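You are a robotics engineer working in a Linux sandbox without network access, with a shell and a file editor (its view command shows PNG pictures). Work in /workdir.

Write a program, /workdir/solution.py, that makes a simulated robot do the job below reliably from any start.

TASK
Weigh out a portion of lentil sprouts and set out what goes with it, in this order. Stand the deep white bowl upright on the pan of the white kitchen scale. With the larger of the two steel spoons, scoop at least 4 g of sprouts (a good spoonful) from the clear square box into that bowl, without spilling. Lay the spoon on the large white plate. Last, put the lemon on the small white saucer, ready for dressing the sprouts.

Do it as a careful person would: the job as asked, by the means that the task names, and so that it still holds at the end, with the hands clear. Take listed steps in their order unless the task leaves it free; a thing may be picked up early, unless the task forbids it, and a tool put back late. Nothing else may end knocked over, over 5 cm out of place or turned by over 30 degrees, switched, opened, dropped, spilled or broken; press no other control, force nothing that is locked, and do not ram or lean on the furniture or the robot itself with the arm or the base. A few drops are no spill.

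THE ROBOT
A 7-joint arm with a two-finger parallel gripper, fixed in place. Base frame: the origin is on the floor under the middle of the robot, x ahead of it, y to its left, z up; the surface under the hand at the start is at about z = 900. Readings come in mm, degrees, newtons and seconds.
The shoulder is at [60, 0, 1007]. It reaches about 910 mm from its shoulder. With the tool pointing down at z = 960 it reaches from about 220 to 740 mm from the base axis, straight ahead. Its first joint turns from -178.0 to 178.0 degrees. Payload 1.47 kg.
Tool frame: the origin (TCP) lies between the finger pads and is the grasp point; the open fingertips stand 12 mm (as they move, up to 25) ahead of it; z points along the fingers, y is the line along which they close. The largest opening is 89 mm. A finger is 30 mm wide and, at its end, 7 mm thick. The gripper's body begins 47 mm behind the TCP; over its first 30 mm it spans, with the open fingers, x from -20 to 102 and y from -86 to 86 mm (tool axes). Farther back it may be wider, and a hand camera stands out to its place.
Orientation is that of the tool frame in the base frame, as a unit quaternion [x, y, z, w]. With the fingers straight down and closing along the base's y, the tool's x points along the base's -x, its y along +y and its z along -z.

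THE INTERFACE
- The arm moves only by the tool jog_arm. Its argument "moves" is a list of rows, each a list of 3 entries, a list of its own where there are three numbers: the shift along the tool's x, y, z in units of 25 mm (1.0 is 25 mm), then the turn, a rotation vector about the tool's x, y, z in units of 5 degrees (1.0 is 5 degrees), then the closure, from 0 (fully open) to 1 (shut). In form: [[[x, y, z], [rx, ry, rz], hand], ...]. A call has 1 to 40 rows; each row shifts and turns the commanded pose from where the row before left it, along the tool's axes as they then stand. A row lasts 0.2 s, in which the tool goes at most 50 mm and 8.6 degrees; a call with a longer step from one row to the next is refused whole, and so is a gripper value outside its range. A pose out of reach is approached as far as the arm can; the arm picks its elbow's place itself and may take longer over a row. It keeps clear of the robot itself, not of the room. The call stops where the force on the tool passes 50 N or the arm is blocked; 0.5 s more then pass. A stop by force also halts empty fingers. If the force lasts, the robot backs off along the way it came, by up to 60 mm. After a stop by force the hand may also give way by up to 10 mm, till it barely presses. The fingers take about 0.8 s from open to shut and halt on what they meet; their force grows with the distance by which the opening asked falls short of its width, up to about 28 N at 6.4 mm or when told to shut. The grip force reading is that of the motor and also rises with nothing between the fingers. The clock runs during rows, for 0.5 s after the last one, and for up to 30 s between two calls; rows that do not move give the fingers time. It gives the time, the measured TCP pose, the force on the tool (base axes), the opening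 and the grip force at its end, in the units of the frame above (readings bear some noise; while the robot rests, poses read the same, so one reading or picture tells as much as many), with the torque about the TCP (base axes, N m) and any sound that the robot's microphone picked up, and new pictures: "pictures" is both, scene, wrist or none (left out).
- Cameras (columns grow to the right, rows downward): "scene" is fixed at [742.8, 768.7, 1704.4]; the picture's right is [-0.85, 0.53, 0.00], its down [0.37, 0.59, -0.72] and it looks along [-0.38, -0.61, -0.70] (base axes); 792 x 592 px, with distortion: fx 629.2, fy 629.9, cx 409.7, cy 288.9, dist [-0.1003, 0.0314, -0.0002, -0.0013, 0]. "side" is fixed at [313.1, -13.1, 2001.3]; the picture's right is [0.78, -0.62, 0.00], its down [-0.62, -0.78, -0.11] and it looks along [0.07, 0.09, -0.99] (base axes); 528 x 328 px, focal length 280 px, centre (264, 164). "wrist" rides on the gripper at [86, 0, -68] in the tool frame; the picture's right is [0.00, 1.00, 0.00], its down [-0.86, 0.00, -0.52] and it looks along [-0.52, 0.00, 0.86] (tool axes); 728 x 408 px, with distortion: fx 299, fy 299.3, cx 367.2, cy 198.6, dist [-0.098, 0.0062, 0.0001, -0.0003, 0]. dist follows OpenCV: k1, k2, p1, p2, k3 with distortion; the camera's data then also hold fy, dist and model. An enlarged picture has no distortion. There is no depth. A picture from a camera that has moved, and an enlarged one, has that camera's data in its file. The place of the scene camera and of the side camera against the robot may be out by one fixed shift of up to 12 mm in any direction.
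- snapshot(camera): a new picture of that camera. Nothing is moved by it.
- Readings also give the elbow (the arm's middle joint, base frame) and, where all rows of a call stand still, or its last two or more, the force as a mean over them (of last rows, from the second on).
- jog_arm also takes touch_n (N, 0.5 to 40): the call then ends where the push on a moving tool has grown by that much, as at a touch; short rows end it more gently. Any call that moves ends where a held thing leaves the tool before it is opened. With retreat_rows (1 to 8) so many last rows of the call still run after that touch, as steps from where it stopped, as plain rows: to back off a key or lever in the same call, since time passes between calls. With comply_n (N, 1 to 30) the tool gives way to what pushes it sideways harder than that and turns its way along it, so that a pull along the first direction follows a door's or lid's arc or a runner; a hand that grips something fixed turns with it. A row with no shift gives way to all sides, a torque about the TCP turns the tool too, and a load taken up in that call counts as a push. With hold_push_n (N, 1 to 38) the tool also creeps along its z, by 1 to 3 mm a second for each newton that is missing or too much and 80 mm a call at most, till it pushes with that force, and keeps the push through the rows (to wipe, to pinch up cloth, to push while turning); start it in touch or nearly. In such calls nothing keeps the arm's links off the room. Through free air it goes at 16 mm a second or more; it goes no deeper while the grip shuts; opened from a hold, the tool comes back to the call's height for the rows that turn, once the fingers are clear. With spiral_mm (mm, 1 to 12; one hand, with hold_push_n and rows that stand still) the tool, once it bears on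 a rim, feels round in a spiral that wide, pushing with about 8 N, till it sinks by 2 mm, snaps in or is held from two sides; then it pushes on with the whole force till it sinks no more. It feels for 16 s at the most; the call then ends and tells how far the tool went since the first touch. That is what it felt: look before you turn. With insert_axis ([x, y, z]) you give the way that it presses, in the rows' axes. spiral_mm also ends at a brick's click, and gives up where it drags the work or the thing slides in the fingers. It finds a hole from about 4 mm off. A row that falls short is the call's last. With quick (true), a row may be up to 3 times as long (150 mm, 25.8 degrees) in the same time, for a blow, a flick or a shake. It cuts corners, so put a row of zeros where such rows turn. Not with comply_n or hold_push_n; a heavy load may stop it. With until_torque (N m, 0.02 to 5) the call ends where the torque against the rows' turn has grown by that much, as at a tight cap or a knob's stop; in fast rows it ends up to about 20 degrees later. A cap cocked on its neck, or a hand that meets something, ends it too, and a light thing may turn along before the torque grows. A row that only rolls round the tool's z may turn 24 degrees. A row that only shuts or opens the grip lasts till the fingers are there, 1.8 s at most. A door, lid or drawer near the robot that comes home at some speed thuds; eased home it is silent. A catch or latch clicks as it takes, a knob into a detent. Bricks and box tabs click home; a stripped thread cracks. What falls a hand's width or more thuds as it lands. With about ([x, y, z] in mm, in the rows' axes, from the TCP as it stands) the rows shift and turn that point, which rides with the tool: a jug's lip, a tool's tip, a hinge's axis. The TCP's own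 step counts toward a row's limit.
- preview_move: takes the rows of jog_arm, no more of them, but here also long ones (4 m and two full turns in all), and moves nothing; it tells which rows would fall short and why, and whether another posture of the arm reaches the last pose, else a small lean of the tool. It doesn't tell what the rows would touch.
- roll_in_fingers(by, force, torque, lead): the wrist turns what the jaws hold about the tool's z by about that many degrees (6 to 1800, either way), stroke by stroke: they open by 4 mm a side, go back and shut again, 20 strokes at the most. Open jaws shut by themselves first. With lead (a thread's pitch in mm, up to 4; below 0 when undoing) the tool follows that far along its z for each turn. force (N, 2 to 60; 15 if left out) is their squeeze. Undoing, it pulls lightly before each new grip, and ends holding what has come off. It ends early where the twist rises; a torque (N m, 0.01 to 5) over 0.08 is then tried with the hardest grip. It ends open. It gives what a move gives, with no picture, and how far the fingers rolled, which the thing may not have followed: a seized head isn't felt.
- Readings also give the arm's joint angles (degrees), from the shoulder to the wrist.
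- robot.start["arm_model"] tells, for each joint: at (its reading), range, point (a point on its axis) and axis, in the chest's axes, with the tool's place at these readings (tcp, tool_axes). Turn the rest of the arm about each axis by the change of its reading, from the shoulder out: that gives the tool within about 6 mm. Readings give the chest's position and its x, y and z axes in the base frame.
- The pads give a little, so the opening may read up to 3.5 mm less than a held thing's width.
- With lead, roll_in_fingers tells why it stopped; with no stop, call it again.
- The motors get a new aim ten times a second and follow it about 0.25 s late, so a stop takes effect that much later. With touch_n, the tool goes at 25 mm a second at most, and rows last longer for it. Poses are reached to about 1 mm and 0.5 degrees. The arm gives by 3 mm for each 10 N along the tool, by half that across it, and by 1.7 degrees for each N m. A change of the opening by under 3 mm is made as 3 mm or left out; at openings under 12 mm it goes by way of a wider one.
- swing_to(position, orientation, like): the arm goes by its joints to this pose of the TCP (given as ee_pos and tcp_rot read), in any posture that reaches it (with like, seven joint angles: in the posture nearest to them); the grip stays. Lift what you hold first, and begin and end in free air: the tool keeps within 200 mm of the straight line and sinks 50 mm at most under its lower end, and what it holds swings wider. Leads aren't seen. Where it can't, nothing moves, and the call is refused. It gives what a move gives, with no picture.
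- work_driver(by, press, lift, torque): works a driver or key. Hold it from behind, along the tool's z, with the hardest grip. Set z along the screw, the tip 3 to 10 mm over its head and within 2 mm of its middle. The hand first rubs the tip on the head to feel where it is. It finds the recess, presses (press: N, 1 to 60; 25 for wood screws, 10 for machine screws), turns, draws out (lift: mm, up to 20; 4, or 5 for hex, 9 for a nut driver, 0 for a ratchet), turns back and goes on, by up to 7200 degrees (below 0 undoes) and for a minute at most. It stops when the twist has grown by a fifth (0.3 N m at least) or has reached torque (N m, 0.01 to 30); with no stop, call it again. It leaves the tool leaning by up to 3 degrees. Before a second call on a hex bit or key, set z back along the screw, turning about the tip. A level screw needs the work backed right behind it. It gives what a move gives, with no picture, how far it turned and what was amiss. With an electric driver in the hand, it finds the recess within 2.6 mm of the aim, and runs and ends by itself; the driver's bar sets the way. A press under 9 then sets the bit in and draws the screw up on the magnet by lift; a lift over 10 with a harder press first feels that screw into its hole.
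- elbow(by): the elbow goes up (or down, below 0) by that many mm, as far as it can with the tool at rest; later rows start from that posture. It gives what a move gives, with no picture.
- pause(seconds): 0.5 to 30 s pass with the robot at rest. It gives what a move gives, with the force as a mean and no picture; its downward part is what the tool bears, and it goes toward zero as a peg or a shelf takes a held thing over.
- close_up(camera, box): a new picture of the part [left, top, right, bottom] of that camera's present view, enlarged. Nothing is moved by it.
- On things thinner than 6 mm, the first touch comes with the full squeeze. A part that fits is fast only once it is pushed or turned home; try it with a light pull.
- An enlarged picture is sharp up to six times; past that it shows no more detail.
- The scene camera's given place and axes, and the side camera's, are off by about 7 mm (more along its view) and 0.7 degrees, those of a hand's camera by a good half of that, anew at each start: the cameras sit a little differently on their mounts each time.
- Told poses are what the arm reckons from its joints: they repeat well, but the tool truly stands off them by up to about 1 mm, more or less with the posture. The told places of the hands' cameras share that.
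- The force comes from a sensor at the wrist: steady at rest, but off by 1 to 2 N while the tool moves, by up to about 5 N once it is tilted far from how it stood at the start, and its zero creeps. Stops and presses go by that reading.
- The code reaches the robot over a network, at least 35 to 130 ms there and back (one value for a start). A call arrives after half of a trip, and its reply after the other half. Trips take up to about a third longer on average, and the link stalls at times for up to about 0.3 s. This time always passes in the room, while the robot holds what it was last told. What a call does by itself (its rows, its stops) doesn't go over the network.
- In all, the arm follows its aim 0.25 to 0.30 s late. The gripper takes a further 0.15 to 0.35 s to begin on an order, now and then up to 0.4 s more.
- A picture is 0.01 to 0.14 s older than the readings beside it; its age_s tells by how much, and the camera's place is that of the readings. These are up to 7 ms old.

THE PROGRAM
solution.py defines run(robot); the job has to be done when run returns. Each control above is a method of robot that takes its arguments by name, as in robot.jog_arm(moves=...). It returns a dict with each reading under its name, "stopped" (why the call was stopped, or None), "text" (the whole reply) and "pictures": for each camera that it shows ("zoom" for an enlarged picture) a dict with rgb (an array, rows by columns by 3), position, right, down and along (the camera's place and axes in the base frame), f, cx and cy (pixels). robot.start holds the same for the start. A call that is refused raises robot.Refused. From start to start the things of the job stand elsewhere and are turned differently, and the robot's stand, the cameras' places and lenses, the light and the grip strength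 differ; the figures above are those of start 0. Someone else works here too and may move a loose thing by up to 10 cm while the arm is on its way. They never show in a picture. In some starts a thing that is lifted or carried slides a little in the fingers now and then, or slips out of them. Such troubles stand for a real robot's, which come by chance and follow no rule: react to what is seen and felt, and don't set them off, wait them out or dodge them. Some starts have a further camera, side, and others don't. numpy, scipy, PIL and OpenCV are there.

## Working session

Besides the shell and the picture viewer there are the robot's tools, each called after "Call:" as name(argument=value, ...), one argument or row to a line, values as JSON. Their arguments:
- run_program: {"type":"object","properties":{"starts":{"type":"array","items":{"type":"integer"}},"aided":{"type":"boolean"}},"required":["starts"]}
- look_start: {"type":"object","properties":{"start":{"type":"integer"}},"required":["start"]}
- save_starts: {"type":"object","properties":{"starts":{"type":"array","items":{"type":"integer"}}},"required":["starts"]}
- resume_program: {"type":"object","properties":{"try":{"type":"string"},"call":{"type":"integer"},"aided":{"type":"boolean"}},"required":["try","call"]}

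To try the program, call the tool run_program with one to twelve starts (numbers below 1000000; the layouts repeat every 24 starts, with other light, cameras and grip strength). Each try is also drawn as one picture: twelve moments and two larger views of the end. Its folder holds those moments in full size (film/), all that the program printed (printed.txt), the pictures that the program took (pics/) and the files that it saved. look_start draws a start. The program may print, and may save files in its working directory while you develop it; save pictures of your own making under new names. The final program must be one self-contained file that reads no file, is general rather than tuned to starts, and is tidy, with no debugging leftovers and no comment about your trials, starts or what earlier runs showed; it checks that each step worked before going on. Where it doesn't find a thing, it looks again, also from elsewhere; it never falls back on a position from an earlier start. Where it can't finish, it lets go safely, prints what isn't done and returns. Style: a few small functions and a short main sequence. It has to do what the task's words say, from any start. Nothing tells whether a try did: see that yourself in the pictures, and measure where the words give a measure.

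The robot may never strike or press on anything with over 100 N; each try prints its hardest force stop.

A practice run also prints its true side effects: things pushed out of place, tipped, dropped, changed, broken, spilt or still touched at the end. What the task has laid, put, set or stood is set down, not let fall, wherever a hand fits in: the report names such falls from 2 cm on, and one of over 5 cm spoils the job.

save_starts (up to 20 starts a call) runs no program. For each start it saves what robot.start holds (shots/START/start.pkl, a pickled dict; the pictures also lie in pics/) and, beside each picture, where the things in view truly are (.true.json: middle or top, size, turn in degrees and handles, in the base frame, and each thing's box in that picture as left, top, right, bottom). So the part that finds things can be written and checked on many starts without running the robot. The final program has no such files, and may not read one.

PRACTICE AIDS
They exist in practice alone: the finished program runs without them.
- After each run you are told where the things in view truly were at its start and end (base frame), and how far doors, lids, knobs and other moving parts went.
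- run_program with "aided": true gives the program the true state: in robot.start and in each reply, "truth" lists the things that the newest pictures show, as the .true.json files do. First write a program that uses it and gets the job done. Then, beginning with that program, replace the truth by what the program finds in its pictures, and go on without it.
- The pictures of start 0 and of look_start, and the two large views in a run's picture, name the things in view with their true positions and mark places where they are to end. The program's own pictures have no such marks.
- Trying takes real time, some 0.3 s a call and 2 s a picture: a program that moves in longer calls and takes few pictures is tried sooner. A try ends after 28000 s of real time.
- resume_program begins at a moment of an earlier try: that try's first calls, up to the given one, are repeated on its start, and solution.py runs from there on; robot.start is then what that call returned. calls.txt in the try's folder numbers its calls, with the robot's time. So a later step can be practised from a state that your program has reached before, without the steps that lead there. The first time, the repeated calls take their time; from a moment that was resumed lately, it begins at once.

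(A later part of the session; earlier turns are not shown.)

View /workdir/dev/m.png

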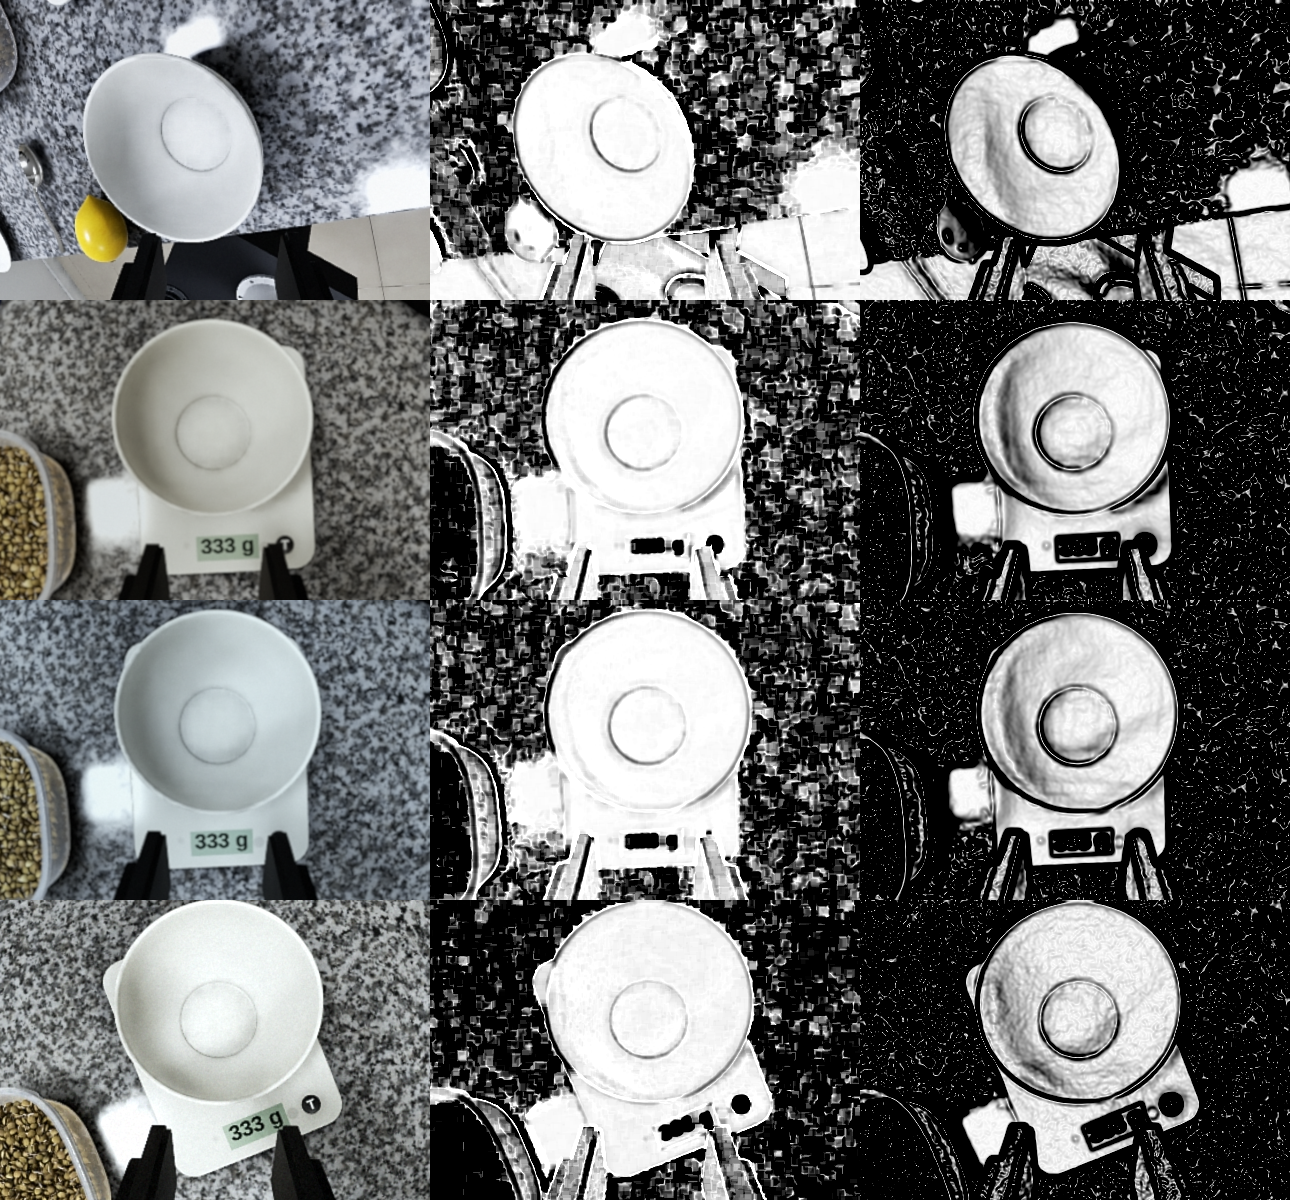

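```bash
cd /workdir && ls -la && cat build.sh && wc -l src/* && cat src/10_head.py src/20_geom.py src/30_arm.py
```

```text
total 72
drwxr-xr-x  9 agent agent  4096 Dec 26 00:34 .
drwxr-xr-x 22 root  root   4096 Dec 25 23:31 ..
drwxr-xr-x  2 agent agent  4096 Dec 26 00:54 __pycache__
-rwxr-xr-x  1 agent agent   111 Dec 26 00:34 build.sh
drwxr-xr-x  2 agent agent  4096 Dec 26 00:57 dev
drwxr-xr-x  2 agent agent  4096 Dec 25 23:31 pics
drwxr-xr-x 36 agent agent  4096 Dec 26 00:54 runs
drwxr-xr-x 41 agent agent  4096 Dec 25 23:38 shots
-rw-r--r--  1 agent agent 31090 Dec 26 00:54 solution.py
drwxr-xr-x  2 agent agent  4096 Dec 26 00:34 src
drwxr-xr-x  3 agent agent  4096 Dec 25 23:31 start0
#!/bin/sh
cd /workdir; cat src/*.py "$@" > solution.py; python3 -m py_compile solution.py && wc -l solution.py
   25 src/10_head.py
   68 src/20_geom.py
   90 src/30_arm.py
   46 src/40_view.py
  140 src/50_find.py
  124 src/60_eyes.py
   75 src/70_handle.py
  116 src/80_steps.py
   11 src/90_main.py
  695 total
"""Weigh out lentil sprouts: bowl onto the scale, a spoonful into it, spoon onto the plate, lemon onto the saucer.

Lengths are in mm and angles in degrees, in the robot's base frame.
"""
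import re
from collections import namedtuple

import cv2
import numpy as np
from scipy.spatial.transform import Rotation

COUNTER = 900.0
SHOULDER = np.array([60.0, 0.0, 1007.0])
CAMERA_IN_TOOL = np.array([86.0, 0.0, -68.0])
FULL_OPENING = 89.0
UP = np.array([0.0, 0.0, 1.0])
FLIP = Rotation.from_euler("x", 180, degrees=True)

Pose = namedtuple("Pose", "p rot")
Kind = namedtuple("Kind", "cue height top parts symmetry")
Thing = namedtuple("Thing", "p yaw score")


class Setback(Exception):
    """A step did not go as planned."""
# ---------------------------------------------------------------- geometry

def wrap(angle):
    return (angle + 180.0) % 360.0 - 180.0


def heading(yaw):
    return np.array([np.cos(np.radians(yaw)), np.sin(np.radians(yaw)), 0.0])


def at(xy, z):
    return np.array([xy[0], xy[1], z], float)


def bearing(point, origin=SHOULDER):
    return np.degrees(np.arctan2(point[1] - origin[1], point[0] - origin[0]))


def distance(point, origin=SHOULDER):
    return np.hypot(point[0] - origin[0], point[1] - origin[1])


def turned(yaw, pitch=0.0, roll=0.0):
    return Rotation.from_euler("ZYX", [yaw, pitch, roll], degrees=True)


def hand_rot(yaw, lean=0.0, roll=0.0):
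    """Fingers down with the camera toward yaw; lean swings the fingertips that way."""
    return turned(yaw, -lean, roll) * FLIP


def shifted(pose, shift):
    return Pose(pose.p + shift, pose.rot)


def compose(outer, inner):
    return Pose(outer.p + outer.rot.apply(inner.p), outer.rot * inner.rot)


def inverse(pose):
    return Pose(-pose.rot.inv().apply(pose.p), pose.rot.inv())


def to_polar(pose):
    """A pose as seen from the shoulder: bearing, distance, height, yaw against the bearing, pitch, roll."""
    yaw, pitch, roll = (pose.rot * FLIP).as_euler("ZYX", degrees=True)
    return np.array([bearing(pose.p), distance(pose.p), pose.p[2], wrap(yaw - bearing(pose.p)), pitch, roll])


def from_polar(q):
    return Pose(at(SHOULDER + q[1] * heading(q[0]), q[2]), turned(q[0] + q[3], q[4], q[5]) * FLIP)


def stretch(pose):
    """About how far the wrist is from the shoulder in this pose; the arm manages 140 to 640."""
    along = pose.rot.apply(UP)
    out = heading(bearing(pose.p))
    side = out - (out @ along) * along
    return np.linalg.norm(pose.p - 247 * along - 76 * side / np.linalg.norm(side) - SHOULDER)




def viewpoint(target, height, yaw, lean):
    """The pose that shows a point of the counter well clear of the fingers, from the given height."""
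    rot = hand_rot(yaw, lean)
    camera = at(target, COUNTER + height) - heading(yaw) * height * np.tan(np.radians(lean - 19))
    return Pose(camera - rot.apply(CAMERA_IN_TOOL), rot)


# ---------------------------------------------------------------- the arm

class Arm:
    """Moves the tool through poses given in the base frame and keeps the newest readings."""

    def __init__(self, robot):
        self.robot = robot
        self.state = robot.start
        self.closure = 0.0
        self.held = None
        self.in_hand = None

    @property
    def pose(self):
        return Pose(np.array(self.state["ee_pos"], float), Rotation.from_quat(self.state["tcp_rot"]))

    def rows(self, way, step, turn):
        rows, (p, rot) = [], self.pose
        for goal in way:
            shift, spin = goal.p - p, np.degrees((rot.inv() * goal.rot).as_rotvec())
            count = max(1, int(np.ceil(max(np.linalg.norm(shift) / step, np.linalg.norm(spin) / turn))))
            for _ in range(count):
                rows.append([list(rot.inv().apply(shift) / count / 25), list(spin / count / 5), self.closure])
                rot = rot * Rotation.from_rotvec(np.radians(spin) / count)
            p = goal.p
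        return rows

    def can_follow(self, way):
        reply = self.robot.preview_move(moves=self.rows(way, 1000, 90))
        return "row" not in str(reply.get("would fall short") or "")

    def follow(self, way, step=45, turn=8, **options):
        """Go through the poses; tells whether the move ended early at a touch, where touch_n asks for that."""
        rows = self.rows(way, step, turn)
        for first in range(0, len(rows), 40):
            self.state = self.robot.jog_arm(moves=rows[first:first + 40], **options)
            stopped = self.state["stopped"]
            if self.held and (self.state["width"] < 3 or "left the tool" in str(stopped)):
                lost, self.held = self.held, None
                raise Setback(f"the {lost} slipped out of the fingers")
            if stopped and "touch_n" in options:
                return True
            if stopped:
                raise Setback(stopped)
        if np.linalg.norm(self.pose.p - way[-1].p) > 10:
            raise Setback("the arm fell short")
        return False

    def route(self, way):
        """Poses that swing round the shoulder to the start of a way, if the arm can go there and along it."""
        start, end = to_polar(self.pose), to_polar(way[0])
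        wrist = self.state["joint angles"][6]
        start[3] = wrap(start[3] + wrist) - wrist
        windings = [w for w in (end[3], end[3] - np.copysign(360, end[3])) if abs(w) < 205]
        for end[3] in windings:
            span = np.abs(end - start) / [8, 90, 90, 16, 16, 16]
            swing = [from_polar(q) for q in np.linspace(start, end, int(span.max()) + 2)[1:]]
            if self.can_follow(swing + way[1:]):
                return swing
        return None

    def travel(self, ways, step=45, turn=8):
        """Go to the start of the first of these ways that the arm can follow, and tell which that is."""
        for _ in range(2):
            for index, way in enumerate(ways):
                swing = self.route(way)
                if swing:
                    self.follow(swing, step, turn)
                    return index
            if self.held:
                break
            self.regroup(bearing(ways[0][0].p))
        raise Setback("out of reach")

    def rise(self, height):
        if self.pose.p[2] < height - 5:
            self.follow([Pose(at(self.pose.p, height), self.pose.rot)], step=30)

    def regroup(self, toward, yaw=0.0):
        """Bring the empty hand high above the counter, with the elbow up and the wrist unwound."""
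        self.rise(1080)
        goal = from_polar([toward, 400, 1180, yaw, 0, 0])
        self.state = self.robot.swing_to(position=list(goal.p), orientation=list(goal.rot.as_quat()),
                                         like=[toward, -11, 0, 94, 0, 98, -yaw])

    def set_opening(self, width):
        self.closure = float(np.clip(1 - width / FULL_OPENING, 0, 1))
        self.follow([self.pose])
```

```bash
cd /workdir && cat src/40_view.py src/50_find.py src/60_eyes.py
```

```text
# ---------------------------------------------------------------- pictures

def project(pic, points):
    """Pixel columns and rows of base-frame points, far outside the picture where the lens can't see them."""
    offset = np.asarray(points, float) - pic["position"]
    depth = np.maximum(offset @ pic["along"], 1e-3)
    x, y = offset @ pic["right"] / depth, offset @ pic["down"] / depth
    k1, k2, p1, p2, k3 = pic.get("dist", np.zeros(5))
    r2 = np.minimum(x * x + y * y, 3.0)
    gain = 1 + r2 * (k1 + r2 * (k2 + r2 * k3))
    u = x * gain + 2 * p1 * x * y + p2 * (r2 + 2 * x * x)
    v = y * gain + 2 * p2 * x * y + p1 * (r2 + 2 * y * y)
    return np.stack([pic["cx"] + pic["f"] * u, pic["cy"] + pic.get("fy", pic["f"]) * v], -1).clip(-3e3, 3e3)


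def finger_corners(pose, opening):
    """Points round each of the two fingers."""
    tip = 14 if opening > 80 else 26
    return [pose.p + pose.rot.apply([(x, side * (opening / 2 + y), z) for x in (-18, 18)
                                     for y, z in ((-3, tip), (10, tip), (14, -10), (-5, -45), (28, -45))])
            for side in (-1, 1)]


def unhidden(pic, bodies):
    """Mask of the pixels that these convex bodies don't cover."""
    mask = np.ones(pic["rgb"].shape[:2], np.uint8)
    mask[-15:] = 0
    for body in bodies:
        cv2.fillConvexPoly(mask, cv2.convexHull(project(pic, body).astype(np.int32)), 0)
    return mask


class Chart:
    """A square of the counter seen from straight above; columns run along yaw, rows across it."""

    def __init__(self, centre, half, cell, yaw=0.0):
        steps = np.arange(-half, half + cell / 2, cell)
        along, across = np.meshgrid(steps, steps)
        self.points = at(centre, 0) + along[..., None] * heading(yaw) + across[..., None] * heading(yaw + 90)

    def draw(self, pic, image, height):
        """An image of this picture's size laid on the plane at that height, with zeros where it isn't seen."""
        pixels = project(pic, self.points + UP * height).astype(np.float32)
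        return cv2.remap(image.astype(np.float32), pixels, None, cv2.INTER_LINEAR)


# ---------------------------------------------------------------- finding things

def rounded(length, width, radius):
    """Outline of a rectangle with round corners."""
    angles = np.radians(np.arange(2.5, 360, 5))
    unit = np.stack([np.cos(angles), np.sin(angles)], -1)
    return radius * unit + np.sign(unit) * [length / 2 - radius, width / 2 - radius]


SPOON = [rounded(2, 2, 1) * [28.5, 19.5] + [66, 0], np.array([(38, 3), (-85, 6), (-94, 4), (-94, -4), (-85, -6), (38, -3)])]
KINDS = {
    "bowl": Kind("white", 968, 968, [rounded(150, 150, 75)], 0),
    "bowl on scale": Kind("white", 986, 986, [rounded(150, 150, 75)], 0),
    "saucer": Kind("white", 919, 919, [rounded(150, 150, 75)], 0),
    "plate": Kind("white", 920, 920, [rounded(199, 199, 99.5)], 0),
    "scale": Kind("white", 918, 921, [rounded(220, 170, 14)], 180),
    "display": Kind("green", 918, 921, [rounded(24, 61, 1)], 180),
    "box": Kind("sprouts", 938, 966, [rounded(146, 146, 55)], 90),
    "lemon": Kind("yellow", 930, 957, [rounded(2, 2, 1) * [38, 29]], 180),
    "spoon": Kind("steel", 910, 918, SPOON, 360),
    "spoon on plate": Kind("not white", 922, 932, SPOON, 360),
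}


def ramp(values, low, high):
    return np.clip((values - low) / (high - low), 0, 1)


def colour_cues(rgb, free):
    """How much each pixel looks like each material, measured against the colour of the speckled counter."""
    rgb = cv2.blur(rgb.astype(np.float32), (3, 3))
    grey = rgb.mean(2)
    speckle = cv2.blur(np.abs(grey - cv2.blur(grey, (9, 9))), (9, 9)) / (grey + 20)
    granite = (speckle > 0.06) & (np.ptp(rgb, axis=2) < 0.25 * rgb.max(2)) & (grey > 40) & (free > 0)
    rgb = rgb / (np.median(rgb[granite], axis=0) if granite.any() else 110.0)
    light = rgb.mean(2)
    tint = cv2.GaussianBlur((rgb[..., 0] - rgb[..., 2]) / (light + 0.2), (0, 0), 0.8)
    warmth = cv2.blur(rgb[..., 0] - rgb[..., 2], (7, 7)) / (cv2.blur(light, (7, 7)) + 0.02)
    even = cv2.morphologyEx(light, cv2.MORPH_OPEN, np.ones((7, 7)))
    white = ramp(even, 1.1, 1.4) * ramp(warmth, 0.25, 0.15)
    green = cv2.morphologyEx((2 * rgb[..., 1] - rgb[..., 0] - rgb[..., 2]) / (light + 0.2), cv2.MORPH_CLOSE, np.ones((7, 7)))
    return {
        "white": white,
        "not white": 1 - white,
        "green": ramp(green, 0.06, 0.14),
        "sprouts": ramp(warmth, 0.3, 0.45) * ramp(warmth, 0.9, 0.75) * ramp(even, 1.2, 1.0),
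        "yellow": ramp(tint, 0.4, 0.7) * ramp(cv2.blur(warmth * even, (3, 3)), 0.4, 0.7),
        "steel": ramp(tint, 0.015, 0.07) * ramp(warmth, 0.5, 0.35),
        "clear": ramp(even, 1.8, 1.5),
    }


def mosaic(views, chart, cue, height):
    """One cue over the chart from -0.5 to 0.5, favouring views from straight above, and the mask of what is seen."""
    total, weights = 0.0, 1e-4
    for view in views:
        usable = view["free"] * (view["cues"]["clear"] + 0.02 if cue == "steel" else 1)
        aside = np.linalg.norm((chart.points - view["position"])[..., :2], axis=-1) / (view["position"][2] - height)
        weight = chart.draw(view, usable, height) / (1 + (aside / 0.35) ** 4)
        total = total + weight * (chart.draw(view, view["cues"][cue], height) - 0.5)
        weights = weights + weight
    return (total / weights).astype(np.float32), (weights > 3e-4).astype(np.float32)


def outline_kernel(parts, yaw, cell):
    """Weights that give 1 where each part is filled just inside its outline and nothing lies just outside."""
    half = int((max(np.linalg.norm(part, axis=1).max() for part in parts) + 12) / cell)
    filled = []
    for part in parts:
        pixels = part @ np.array([heading(yaw)[:2], heading(yaw + 90)[:2]]) / cell + half
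        canvas = np.zeros((2 * half + 1, 2 * half + 1), np.uint8)
        filled.append(cv2.fillPoly(canvas, [np.round(pixels * 16).astype(np.int32)], 1, shift=4))
    kernel = 0.0
    for mask in filled:
        inside = mask * ramp(cv2.distanceTransform(mask, cv2.DIST_L2, 5) * cell, 14, 4)
        outside = (1 - np.max(filled, 0)) * ramp(cv2.distanceTransform(1 - mask, cv2.DIST_L2, 5) * cell, 12, 3)
        kernel = kernel + inside / inside.sum() - outside / outside.sum()
    return (kernel / len(parts)).astype(np.float32)


def best_fit(kind, views, centre, radius, cell, yaws):
    """The place within radius of the centre, and the yaw, where the outline fits best; its seen part gives the score."""
    chart = Chart(centre, radius + 160, cell)
    image, seen = mosaic(views, chart, kind.cue, kind.height)
    allowed = np.linalg.norm(chart.points - at(centre, 0), axis=-1) <= radius
    fits = []
    for yaw in yaws:
        kernel = outline_kernel(kind.parts, yaw, cell)
        match = np.where(allowed, cv2.filter2D(image, -1, kernel), -1)
        fits.append((match.max(), np.unravel_index(match.argmax(), match.shape), yaw, np.abs(kernel)))
    match, peak, yaw, weights = max(fits, key=lambda fit: fit[0])
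    share = cv2.filter2D(seen, -1, weights / weights.sum())[peak]
    return Thing(at(chart.points[peak], kind.height), yaw, float(match / max(share, 0.45)))


def locate(name, views, centre, radius):
    kind = KINDS[name]
    rough = best_fit(kind, views, centre, radius, 2.5, np.arange(0, max(kind.symmetry, 1), 4))
    return best_fit(kind, views, rough.p, 10, 1.0, rough.yaw + (np.arange(-5, 6) if kind.symmetry else np.zeros(1)))


# ---------------------------------------------------------------- reading the scale

GLYPHS = {
    "0": "068860 595595 880088 970078 970078 880087 594494 069950",
    "1": "059800 878800 208900 008900 008900 007900 127921 999999",
    "2": "179961 693396 220097 000593 017940 178200 694323 999999",
    "3": "179971 783396 110096 006871 004694 320079 793388 178972",
    "4": "001990 006990 038590 083490 560490 988898 333693 000490",
    "5": "599994 692221 682310 698994 230188 110069 793496 168861",
    "6": "059971 494385 780100 888983 891188 780069 494287 058972",
    "7": "999998 222296 000691 003940 008800 029500 059200 069100",
    "8": "179971 692296 690086 188881 494495 870078 781188 279972",
    "9": "179960 782495 960087 881199 299889 012087 583494 178850",
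    "g": "279667 792289 970069 870069 694399 157469 361188 179872",
}


def read_glyph(ink):
    cells = cv2.resize(ink.astype(np.float32), (6, 8), interpolation=cv2.INTER_AREA).ravel() + np.linspace(0, 1e-3, 48)
    likeness = {char: np.corrcoef(cells, [int(level) for level in rows.replace(" ", "")])[0, 1]
                for char, rows in GLYPHS.items()}
    char = max(likeness, key=likeness.get)
    return char if likeness[char] > 0.85 else "?"


def read_display(pic, display):
    """The grams on the display, or None where it can't be read."""
    cell = 0.3
    grey = Chart(display.p, 33, cell, display.yaw - 90).draw(pic, pic["rgb"][..., 1], display.p[2])[::-1][55:-55]
    ink = (grey < 0.6 * cv2.morphologyEx(grey, cv2.MORPH_CLOSE, np.ones((21, 21)))).astype(np.uint8)
    text = ""
    for x, y, width, height, _ in sorted(cv2.connectedComponentsWithStats(ink)[2][1:].tolist()):
        if 11 < height * cell < 19:
            count = max(1, round(width / height / 0.75))
            text += "".join(map(read_glyph, np.array_split(ink[y:y + height, x:x + width], count, axis=1)))
    number = re.fullmatch(r"(\d+)g", text)
    return int(number[1]) if number else None


# ---------------------------------------------------------------- keeping track of things

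def ring(radius, height, stretched=1.0, shift=0.0):
    return np.column_stack([rounded(2, 2, 1) * [radius * stretched, radius] + [shift, 0], np.full(72, height)])


HELD_SHAPES = {
    "bowl": [np.vstack([ring(80, 3), ring(68, -35), ring(40, -71)])],
    "spoon": [np.vstack([ring(23, -4, 1.5), ring(23, 12, 1.5)]), ring(10, 0, 8, -95)],
    "lemon": [np.vstack([ring(34, 0, 1.4), ring(24, 22, 1.4), ring(24, -22, 1.4)])],
}
GOOD_SCORE = 0.45


class Eyes:
    """Looks through the wrist camera and remembers where the things were last seen."""

    def __init__(self, arm):
        self.arm = arm
        self.things = {}

    def view(self):
        arm = self.arm
        arm.follow([arm.pose], pictures="wrist")
        pic = dict(arm.state["pictures"]["wrist"])
        bodies = finger_corners(arm.pose, arm.state["width"])
        if arm.held:
            held = compose(arm.pose, arm.in_hand)
            bodies += [held.p + held.rot.apply(shape) for shape in HELD_SHAPES[arm.held]]
        pic["free"] = unhidden(pic, bodies)
        pic["cues"] = colour_cues(pic["rgb"], pic["free"])
        return pic

    def work_bearing(self):
        """Which way the sprout box lies, roughly, going by the fixed camera."""
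        pic = dict(self.arm.robot.snapshot(camera="scene")["pictures"]["scene"])
        pic["free"] = unhidden(pic, [])
        pic["cues"] = colour_cues(pic["rgb"], pic["free"])
        return bearing(best_fit(KINDS["box"], [pic], SHOULDER, 850, 4, range(0, 90, 15)).p)

    def survey(self, names):
        """Sweep the camera over the counter until these things are found."""
        arm, views = self.arm, []
        middle = bearing(self.things["box"].p) if "box" in self.things else self.work_bearing()
        arm.regroup(middle - 50, 90)
        arm.set_opening(FULL_OPENING)
        for reach, bearings in ((400, np.arange(-45, 54, 14)), (500, np.arange(66, -70, -18))):
            for toward in middle + bearings:
                arm.travel([[viewpoint(SHOULDER + reach * heading(toward), 380, toward + 90, 19)]])
                views.append(self.view())
            names = [name for name in names if not self.spot(name, views, SHOULDER + 300 * heading(middle), 680)]
            if not names:
                return
        raise Setback(f"can't find the {' and '.join(names)}")

    def spot(self, name, views, centre, radius):
        """Search these views for a thing and note where it is; tells whether it was found."""
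        thing = locate(name, views, centre, radius)
        if thing.score < GOOD_SCORE:
            return False
        if name == "scale":
            display = locate("display", views, thing.p, 100)
            if display.score >= GOOD_SCORE:
                self.things["display"] = facing("display", display, bearing(thing.p, display.p))
            elif name not in self.things:
                return False
        toward = self.things["display" if name == "scale" else name].yaw if name in (*self.things, "scale") else 0
        self.things[name] = facing(name, thing, toward)
        return True

    def find(self, name):
        """Look for a thing near where it was: from here, then from higher up and from either side."""
        here, views = self.arm.pose, []
        side = heading(bearing(here.p) + 90)
        back = 70 * UP - heading(bearing(here.p)) * np.interp(stretch(here), [400, 600], [0, 60])
        for shift in (0 * UP, back, back + 70 * side, back - 70 * side):
            if shift.any():
                if not self.arm.can_follow([shifted(here, shift)]):
                    continue
                self.arm.follow([shifted(here, shift)], step=20)
            views.append(self.view())
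            if self.spot(name, views, self.things[name].p, 130):
                return self.things[name]
        raise Setback(f"lost sight of the {name}")

    def look_at(self, target, aside=0):
        """Go where the camera has this point in view, so many mm to the right of its middle."""
        lean, toward = np.interp(distance(target), [300, 800], [8, 42]), bearing(target)
        self.arm.travel([[viewpoint(target + aside * heading(toward + yaw + 90), height, toward + yaw, lean)]
                         for height, yaw in ((300, 0), (260, 0), (300, 50), (300, -50))])

    def weigh(self):
        """Read the scale, from another place each time that glare or the spoon is in the way."""
        for aside in (80, -80, 140, 20):
            self.look_at(self.things["display"].p + 40 * heading(self.things["display"].yaw), aside)
            pic = self.view()
            if self.spot("display", [pic], self.things["display"].p, 130):
                column, row = project(pic, self.things["display"].p)
                height, width = pic["rgb"].shape[:2]
                box = np.clip([column - 80, row - 55, column + 80, row + 55], 0, [width, height] * 2).astype(int)
                zoom = self.arm.robot.close_up(camera="wrist", box=box.tolist())["pictures"]["zoom"]
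                grams = read_display(zoom, self.things["display"])
                if grams is not None:
                    return grams
        raise Setback("can't read the scale")

    def clearance(self, points, ignore=()):
        """The least sideways gap between these points and the things that reach up to them."""
        gaps = [100.0]
        for name, thing in self.things.items():
            kind = KINDS[name]
            if name not in ignore:
                outline = cv2.convexHull(np.vstack(kind.parts).astype(np.float32) * (1.2 if name == "box" else 1))
                local = turned(-thing.yaw).apply(points - thing.p)[points[:, 2] < kind.top + 8]
                gaps += [-cv2.pointPolygonTest(outline, (x, y), True) for x, y, _ in local]
        return min(gaps)


def facing(name, thing, yaw):
    """The thing with that one of its like-looking yaws that is nearest to the given one."""
    symmetry = KINDS[name].symmetry or 360
    return thing._replace(yaw=thing.yaw + symmetry * round((yaw - thing.yaw) / symmetry))
```

```bash
cd /workdir && cat src/70_handle.py src/80_steps.py src/90_main.py; for f in debug noscoop load vs ev; do echo "#### $f"; cat dev/$f.py; done; ls runs dev shots | head -120
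```

```text
# ---------------------------------------------------------------- picking up and putting down

def line_up(arm, eyes, name, plan, step=45, turn=8):
    """Hover at the start of one of the ways that plan(thing) offers, until the thing is seen to stay put."""
    for _ in range(4):
        before = eyes.things[name]
        order = ranked(plan(before), eyes, arm.state["width"], (name, arm.held))
        choice = order[arm.travel([plan(before)[index] for index in order], step, turn)]
        now = eyes.find(name)
        way = plan(now)[choice]
        if distance(now.p, before.p) < 20 and np.linalg.norm(way[0].p - arm.pose.p) < 30 and arm.can_follow(way):
            return way
    raise Setback(f"can't line up with the {name}")


def ranked(ways, eyes, opening, ignore):
    """The ways' numbers in their given order, but those last that graze a neighbour or strain the arm."""
    def cost(index):
        end = ways[index][-1]
        gap = eyes.clearance(np.vstack(finger_corners(end, opening)), ignore)
        return index + 2 * max(0, 12 - gap) + 0.2 * max(0, stretch(end) - 610)
    return sorted(range(len(ways)), key=cost)


def way_in(grip):
    near = shifted(grip, -30 * grip.rot.apply(UP))
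    return [shifted(near, 80 * UP), near, grip]


def pick_up(arm, eyes, name, plan, frame, opening, widths):
    """Grip a thing; frame(grip, thing) tells where it then is, so that it can be carried by its own pose."""
    arm.regroup(bearing(eyes.things[name].p))
    arm.set_opening(opening)
    way = line_up(arm, eyes, name, lambda thing: [way_in(grip) for grip in plan(thing)])
    arm.follow([shifted(way[0], -25 * UP)])
    if arm.follow(way[1:], step=5, touch_n=6) and np.linalg.norm(arm.pose.p - way[-1].p) > 5:
        raise Setback(f"the fingers met something over the {name}")
    arm.set_opening(0)
    if name == "spoon":
        eyes.view()
        arm.set_opening(20)
        arm.follow([arm.pose] * 3)
        arm.set_opening(0)
        eyes.view()
    if not widths[0] < arm.state["width"] < widths[1]:
        arm.set_opening(opening)
        raise Setback(f"the grip on the {name} is not right")
    arm.held, arm.in_hand = name, compose(inverse(arm.pose), frame(arm.pose, eyes.things[name]))


def holding_at(arm, pose):
    """The tool pose that brings the held thing to this pose."""
    return compose(pose, inverse(arm.in_hand))


def put_down(arm, eyes, name, plan, hover, touch, opening):
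    """Lower the held thing onto the named one, at one of the poses that plan(thing) offers, and let go."""
    def ways(thing):
        return [[shifted(holding_at(arm, pose), hover * UP), holding_at(arm, pose)] for pose in plan(thing)]
    above, rest = line_up(arm, eyes, name, ways, step=30, turn=6)
    arm.follow([above], step=15)
    if not arm.follow([shifted(rest, 12 * UP)], step=5, touch_n=touch):
        if not arm.follow([shifted(rest, -15 * UP)], step=1.5, touch_n=touch):
            raise Setback(f"nothing bears the {arm.held}")
    let_go(arm, opening)


def let_go(arm, opening):
    arm.held = None
    arm.set_opening(opening)
    near = shifted(arm.pose, -35 * arm.pose.rot.apply(UP))
    arm.follow([near], step=12)
    arm.follow([shifted(near, 60 * UP)], step=30)


# ---------------------------------------------------------------- the bowl

RIM_RADIUS = 73.0
WALL_SLOPE = 20.0


def bowl_grips(bowl):
    """Grips on the rim, with one finger inside and both along the wall."""
    grips = []
    for round_rim in (100, 70, 130, 40, 160):
        for side in (1, -1):
            outward = bearing(bowl.p) - side * round_rim
            grips.append(Pose(at(bowl.p + RIM_RADIUS * heading(outward), 966),
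                              hand_rot(outward + 90 * side, 0, WALL_SLOPE * side)))
    return grips


def bowl_frame(grip, _):
    """The middle of the rim, with x pointing away from the fingers."""
    inward = bearing(grip.rot.apply(UP), (0, 0))
    return Pose(at(grip.p + RIM_RADIUS * heading(inward), 968), turned(inward))


def pan_of(scale):
    return scale.p + 18 * heading(scale.yaw)


def stand_bowl(arm, eyes):
    pick_up(arm, eyes, "bowl", bowl_grips, bowl_frame, 50, (5, 22))
    arm.follow([shifted(arm.pose, 45 * UP)], step=10)
    put_down(arm, eyes, "scale", lambda scale: [Pose(at(pan_of(scale), 986), turned(bearing(scale.p) + swing))
                                                for swing in (0, 25, -25)], 40, 3.5, 40)
    del eyes.things["bowl"]
    eyes.things["bowl on scale"] = Thing(at(pan_of(eyes.things["scale"]), 986), 0, 0)
    eyes.look_at(pan_of(eyes.things["scale"]))
    eyes.find("bowl on scale")
    print("empty", eyes.weigh())


# ---------------------------------------------------------------- the spoon

HEAD = np.array([65.0, 0.0, 10.0])
SCOOP = [(-25, 1010, 38), (-22, 962, 40), (-10, 940, 40), (2, 927, 38), (25, 924, 29), (35, 945, 17), (30, 975, 3),
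         (15, 1010, -3)]
POUR = [(1015, -3, 0), (990, 20, 10), (975, 32, 45), (973, 35, 72)]


def spoon_grips(spoon):
    """Grips on the handle just behind the neck, leaning back so that the head can dip."""
    rots = [hand_rot(spoon.yaw, lean) for lean in (30, 22, 14)]
    return [Pose(at(spoon.p + 4 * heading(spoon.yaw), COUNTER + 2) - rot.apply([-15, 0, 25]), rot) for rot in rots]


def spoon_frame(grip, spoon):
    """The middle of the head, with x along the spoon."""
    return Pose(at(spoon.p, COUNTER) + turned(spoon.yaw).apply(HEAD), turned(spoon.yaw))


def scoop(arm, eyes):
    def ways(box):
        return [[holding_at(arm, Pose(at(box.p + along * heading(yaw), z), turned(yaw, pitch)))
                 for along, z, pitch in [(-40, 1060, 0)] + SCOOP]
                for yaw in bearing(box.p) - np.array([35, 55, 75, 95])]
    way = line_up(arm, eyes, "box", ways)
    arm.follow(way[1:3], step=20)
    arm.follow(way[3:], step=8, turn=4)


def pour(arm, eyes):
    def ways(bowl):
        return [[holding_at(arm, Pose(at(bowl.p - 12 * heading(yaw), z), turned(yaw, pitch, roll)))
                 for z, pitch, roll in POUR] for yaw in bearing(bowl.p) - np.array([32, 18, 45, 5])]
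    way = line_up(arm, eyes, "bowl on scale", ways, step=18, turn=3)
    arm.follow(way, step=8, turn=6)
    arm.follow(way[-2::-1], step=20)


def serve_sprouts(arm, eyes):
    pick_up(arm, eyes, "spoon", spoon_grips, spoon_frame, 34, (3.5, 14))
    arm.follow([shifted(arm.pose, 20 * UP)], step=6)
    arm.rise(1030)
    scoop(arm, eyes)
    pour(arm, eyes)
    print("full", eyes.weigh())


def lay_spoon(arm, eyes):
    def poses(plate):
        rots = [turned(bearing(plate.p) + swing, 3) for swing in (0, -40, 40, -80, 80)]
        return [Pose(at(plate.p, 914) + rot.apply(HEAD), rot) for rot in rots]
    put_down(arm, eyes, "plate", poses, 90, 2.0, 30)
    eyes.look_at(eyes.things["plate"].p)
    eyes.spot("spoon on plate", [eyes.view()], eyes.things["plate"].p, 60)


# ---------------------------------------------------------------- the lemon

def place_lemon(arm, eyes):
    saucer = at(eyes.things["saucer"].p, 945)
    lean = next((lean for lean in (10, 18, 26) if stretch(Pose(saucer + 70 * UP, hand_rot(bearing(saucer), lean))) < 610), 34)

    def grips(lemon):
        yaws = sorted((lemon.yaw, lemon.yaw + 180), key=lambda yaw: abs(wrap(yaw - bearing(lemon.p))))
        return [Pose(at(lemon.p, 934), hand_rot(yaw, lean)) for yaw in yaws]

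    def frame(grip, lemon):
        return Pose(at(grip.p, 929), turned(bearing(grip.rot.apply([1, 0, 0]), (0, 0))))

    pick_up(arm, eyes, "lemon", grips, frame, FULL_OPENING, (48, 68))
    arm.follow([shifted(arm.pose, 85 * UP)], step=15)
    put_down(arm, eyes, "saucer", lambda saucer: [Pose(at(saucer.p, 936), turned(bearing(saucer.p) + swing))
                                                  for swing in (0, 20, -20)], 80, 2.5, 75)
    eyes.look_at(eyes.things["saucer"].p)
    eyes.spot("lemon", [eyes.view()], eyes.things["saucer"].p, 130)


# ---------------------------------------------------------------- the job

def run(robot):
    arm = Arm(robot)
    eyes = Eyes(arm)
    eyes.survey(["bowl", "scale", "spoon", "box", "plate", "lemon", "saucer"])
    for step in (stand_bowl, serve_sprouts, lay_spoon, place_lemon):
        step(arm, eyes)
    arm.regroup(bearing(arm.pose.p))
#### debug


# ---- dev only
import pickle, traceback
_N={'bowl':'cereal bowl','bowl on scale':'cereal bowl','saucer':'saucer','plate':'side plate','scale':'kitchen scale','box':'sprout box','lemon':'lemon','spoon':'spoon','spoon on plate':'spoon'}
_LOG=[]; _T={}; _V=[]; _S={}
def _log(*a): _LOG.append(' '.join(str(x) for x in a))
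def _truth(r):
    for t in r.get('truth') or []:
        o=_T.get(t['name']); _T[t['name']]=t
        if o and 'centre' in t and t['name'] in _N.values() and np.linalg.norm(np.subtract(o['centre'],t['centre']))>4 and _N.get(_S['arm'].held)!=t['name']:
            _log('  MOVED',t['name'],o['centre'],o.get('yaw'),'->',t['centre'],t.get('yaw'),'tilt',t.get('tilt'))
_view=Eyes.view
def _view2(self):
    p=_view(self); a=self.arm; _truth(a.state)
    q={k:v for k,v in p.items() if k!='cues'}; q.update(truth=dict(_T),tcp=a.pose.p,rot=a.pose.rot.as_quat(),width=a.state['width'],held=a.held,t=a.state['t'],things={k:tuple(v) for k,v in self.things.items()},
        in_hand=(a.in_hand.p,a.in_hand.rot.as_quat()) if a.held else None)
    _V.append(q)
    t=_T.get(_N.get(a.held))
    if t:
        h=compose(a.pose,a.in_hand); c=h.p+h.rot.apply({'bowl':[0,0,-34],'spoon':[-65,0,-1],'lemon':[0,0,0]}[a.held])
        _log('  in hand',a.held,'off',h.rot.inv().apply(t['centre']-c).round(),'tilt',t.get('tilt'),'w',a.state['width'])
    elif a.state['width']<10 and 'spoon' in _T: _log('  spoon tilt',_T['spoon']['tilt'],a.state['width'])
    return p
Eyes.view=_view2
_locate=locate
def locate(name,views,centre,radius,*a,**k):
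    f=_locate(name,views,centre,radius,*a,**k); t=_T.get(_N.get(name))
    _log('  see',name,'v%d'%(len(_V)-1),'%.2f'%f.score,f.p[:2].round(),f.yaw,'err',(f.p-t['centre'])[:2].round() if t else None)
    if _V: _V[-1].setdefault('asks',[]).append((name,len(views),np.array(centre),radius))
    return f
_rd=read_display
def read_display(pic,d):
    r=_rd(pic,d); _log('  read',r); _V[-1]['zoom']=(pic,tuple(d),r); return r
_follow=Arm.follow
def _follow2(self,way,*a,**k):
    _S['arm']=self
    try: return _follow(self,way,*a,**k)
    finally:
        s=self.state
        if 'pictures' not in k: _log('%.1f'%s['t'],to_polar(self.pose).round().astype(int),np.round(s['joint angles']).astype(int),'F',s['force'],'w',s['width'],self.held or '',(s['stopped'] or '')[:60],'touch' if 'touch_n' in k else '')
Arm.follow=_follow2
_can=Arm.can_follow
def _can2(self,way):
    ok=_can(self,way)
    if not ok: _log('  no way',to_polar(way[-1]).round(),self.robot.preview_move(moves=self.rows(way,1000,90))['text'][:170])
    return ok
Arm.can_follow=_can2
_Setback=Setback.__init__
def _sb(self,*a): _log('SETBACK',*a); Exception.__init__(self,*a)
Setback.__init__=_sb
_run=run
def run(robot):
    try: _run(robot)
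    except Exception as e:
        _log(traceback.format_exc()); print('FAILED',repr(e))
    open('log.txt','w').write('\n'.join(_LOG)+'\n'); pickle.dump(_V,open('views.pkl','wb'))
#### noscoop
SCOOP = [(a, max(z, 985), p) for a, z, p in SCOOP]
#### load
import pickle,glob,numpy as np,cv2,sys
sys.path.insert(0,'/workdir/dev')
from mont import mont
def runs():
    out={}
    for f in sorted(glob.glob('/workdir/runs/01[0-9]_start*/data.pkl')):
        out[int(f.split('start')[1].split('/')[0])]=f
    return out
def load(s): return pickle.load(open(runs()[s],'rb'))
def lib(*parts):
    src=''.join(open(f).read() for f in sorted(glob.glob('/workdir/src/*.py')) if not parts or f.split('/')[-1][:2] in parts)
    ns={}; exec(compile(src,'lib','exec'),ns); return ns
def prep(L,p):
    if 'free' not in p: p['free']=L['unhidden'](p,L['Pose'](np.array(p['tcp']),L['Rotation'].from_quat(p['rot'])),p['width'])
    p['cues']=L['colour_cues'](p['rgb'],p['free'])
    return p
def cen(t): return np.array(t.get('centre',t.get('top')))
def truths(D):
    T=dict(D['truth0']); T.update(D['survey'][-1]['truth']); return T

NAMES={'bowl':'cereal bowl','saucer':'saucer','plate':'side plate','scale':'kitchen scale','box':'sprout box','lemon':'lemon','spoon':'spoon'}
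#### vs
import sys; sys.path.insert(0,'dev')
from load import *
V=pickle.load(open(sys.argv[1]+'/views.pkl','rb')); ims=[]
for i in map(int,sys.argv[4:]):
    im=V[i]['rgb'][:,:,::-1].copy()
    cs,_=cv2.findContours(V[i]['free'],cv2.RETR_LIST,cv2.CHAIN_APPROX_SIMPLE); cv2.drawContours(im,cs,-1,(0,0,255),1)
    cv2.putText(im,'%d t%.0f'%(i,V[i]['t']),(5,25),0,0.8,(0,0,255),2); ims.append(im)
mont(ims,int(sys.argv[2]),'dev/m.png',float(sys.argv[3]))
#### ev
"""re-run the recorded searches offline: true score, error, and best score with the thing itself blanked out"""
import sys,time; sys.path.insert(0,'/workdir/dev')
from load import *
from multiprocessing import Pool
cv2.setNumThreads(1)
L=lib(); globals().update(L)
N=dict(NAMES); N.update({'bowl on scale':'cereal bowl','spoon on plate':'spoon'})
names=sys.argv[1].split(',')
def one(d):
    V=pickle.load(open(d+'/views.pkl','rb')); out=[]
    for i,v in enumerate(V):
        for name,n,c,r in v.get('asks',[]):
            if name not in names or (1<n<8) or n>8: continue
            vs=V[i-n+1:i+1]
            for p in vs:
                if 'cues' not in p: p['cues']=colour_cues(p['rgb'],p['free'])
            f=locate(name,vs,c,r); t=v['truth'].get(N.get(name))
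            if t is None: continue
            blank=[]
            for p in vs:
                q=dict(p); k=KINDS[name]
                pts=np.vstack(k.parts)*0.9; P=f.p+turned(f.yaw).apply(np.c_[pts,np.zeros(len(pts))])
                q['free']=p['free']*unhidden(p,[P]); m=cv2.erode(q['free'],np.ones((25,25))); q['free']=np.minimum(p['free'],np.maximum(m,1-cv2.dilate(1-unhidden(p,[P]),np.ones((31,31))))); blank.append(q)
            g=best_fit(k,blank,c,r,2.5,np.arange(0,max(k.symmetry,1),6))
            out.append((name,n,v['held'],d[-10:],i,f.score,np.linalg.norm((f.p-t['centre'])[:2]),g.score))
    return out
if __name__=='__main__':
    R=sum(Pool(2).map(one,sorted(sum([glob.glob(a) for a in sys.argv[2:]],[]))),[])
    for key in sorted({r[:3] for r in R},key=str):
        S=[r for r in R if r[:3]==key]; w=min(S,key=lambda r:r[5])
        print(key,len(S),'score',np.percentile([r[5] for r in S],[0,50]).round(2),w[3:5],'err',np.percentile([r[6] for r in S],[50,100]).round(1),max(S,key=lambda r:r[6])[3:5],'false',np.percentile([r[7] for r in S],[50,100]).round(2))
dev:
base.py
c1.py
debug.py
e1.py
e2.py
e3.py
e4.py
e5.py
e6.py
e7.py
e8.py
ev.py
glyphs.txt
k1.py
kin.py
load.py
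m.png
m1.png
mm.py
mont.py
noscoop.py
t1.py
t2.py
tab.py
vs.py

runs:
003_start0
004_start0
005_start0
006_start0
007_start20
008_start22
009_start22
010_start1
010_start8
011_start48
011_start50
011_start51
011_start52
011_start53
011_start54
011_start55
011_start57
011_start58
011_start59
012_start59
013_start60
013_start61
014_start0
015_start62
015_start63
015_start64
015_start65
015_start66
015_start67
015_start68
015_start70
015_start71
015_start72
016_start65

shots:
0
1
10
11
12
13
14
15
16
17
18
19
2
20
22
23
24
25
26
27
28
29
3
30
31
32
33
34
35
36
37
38
39
4
5
6
7
8
9
```

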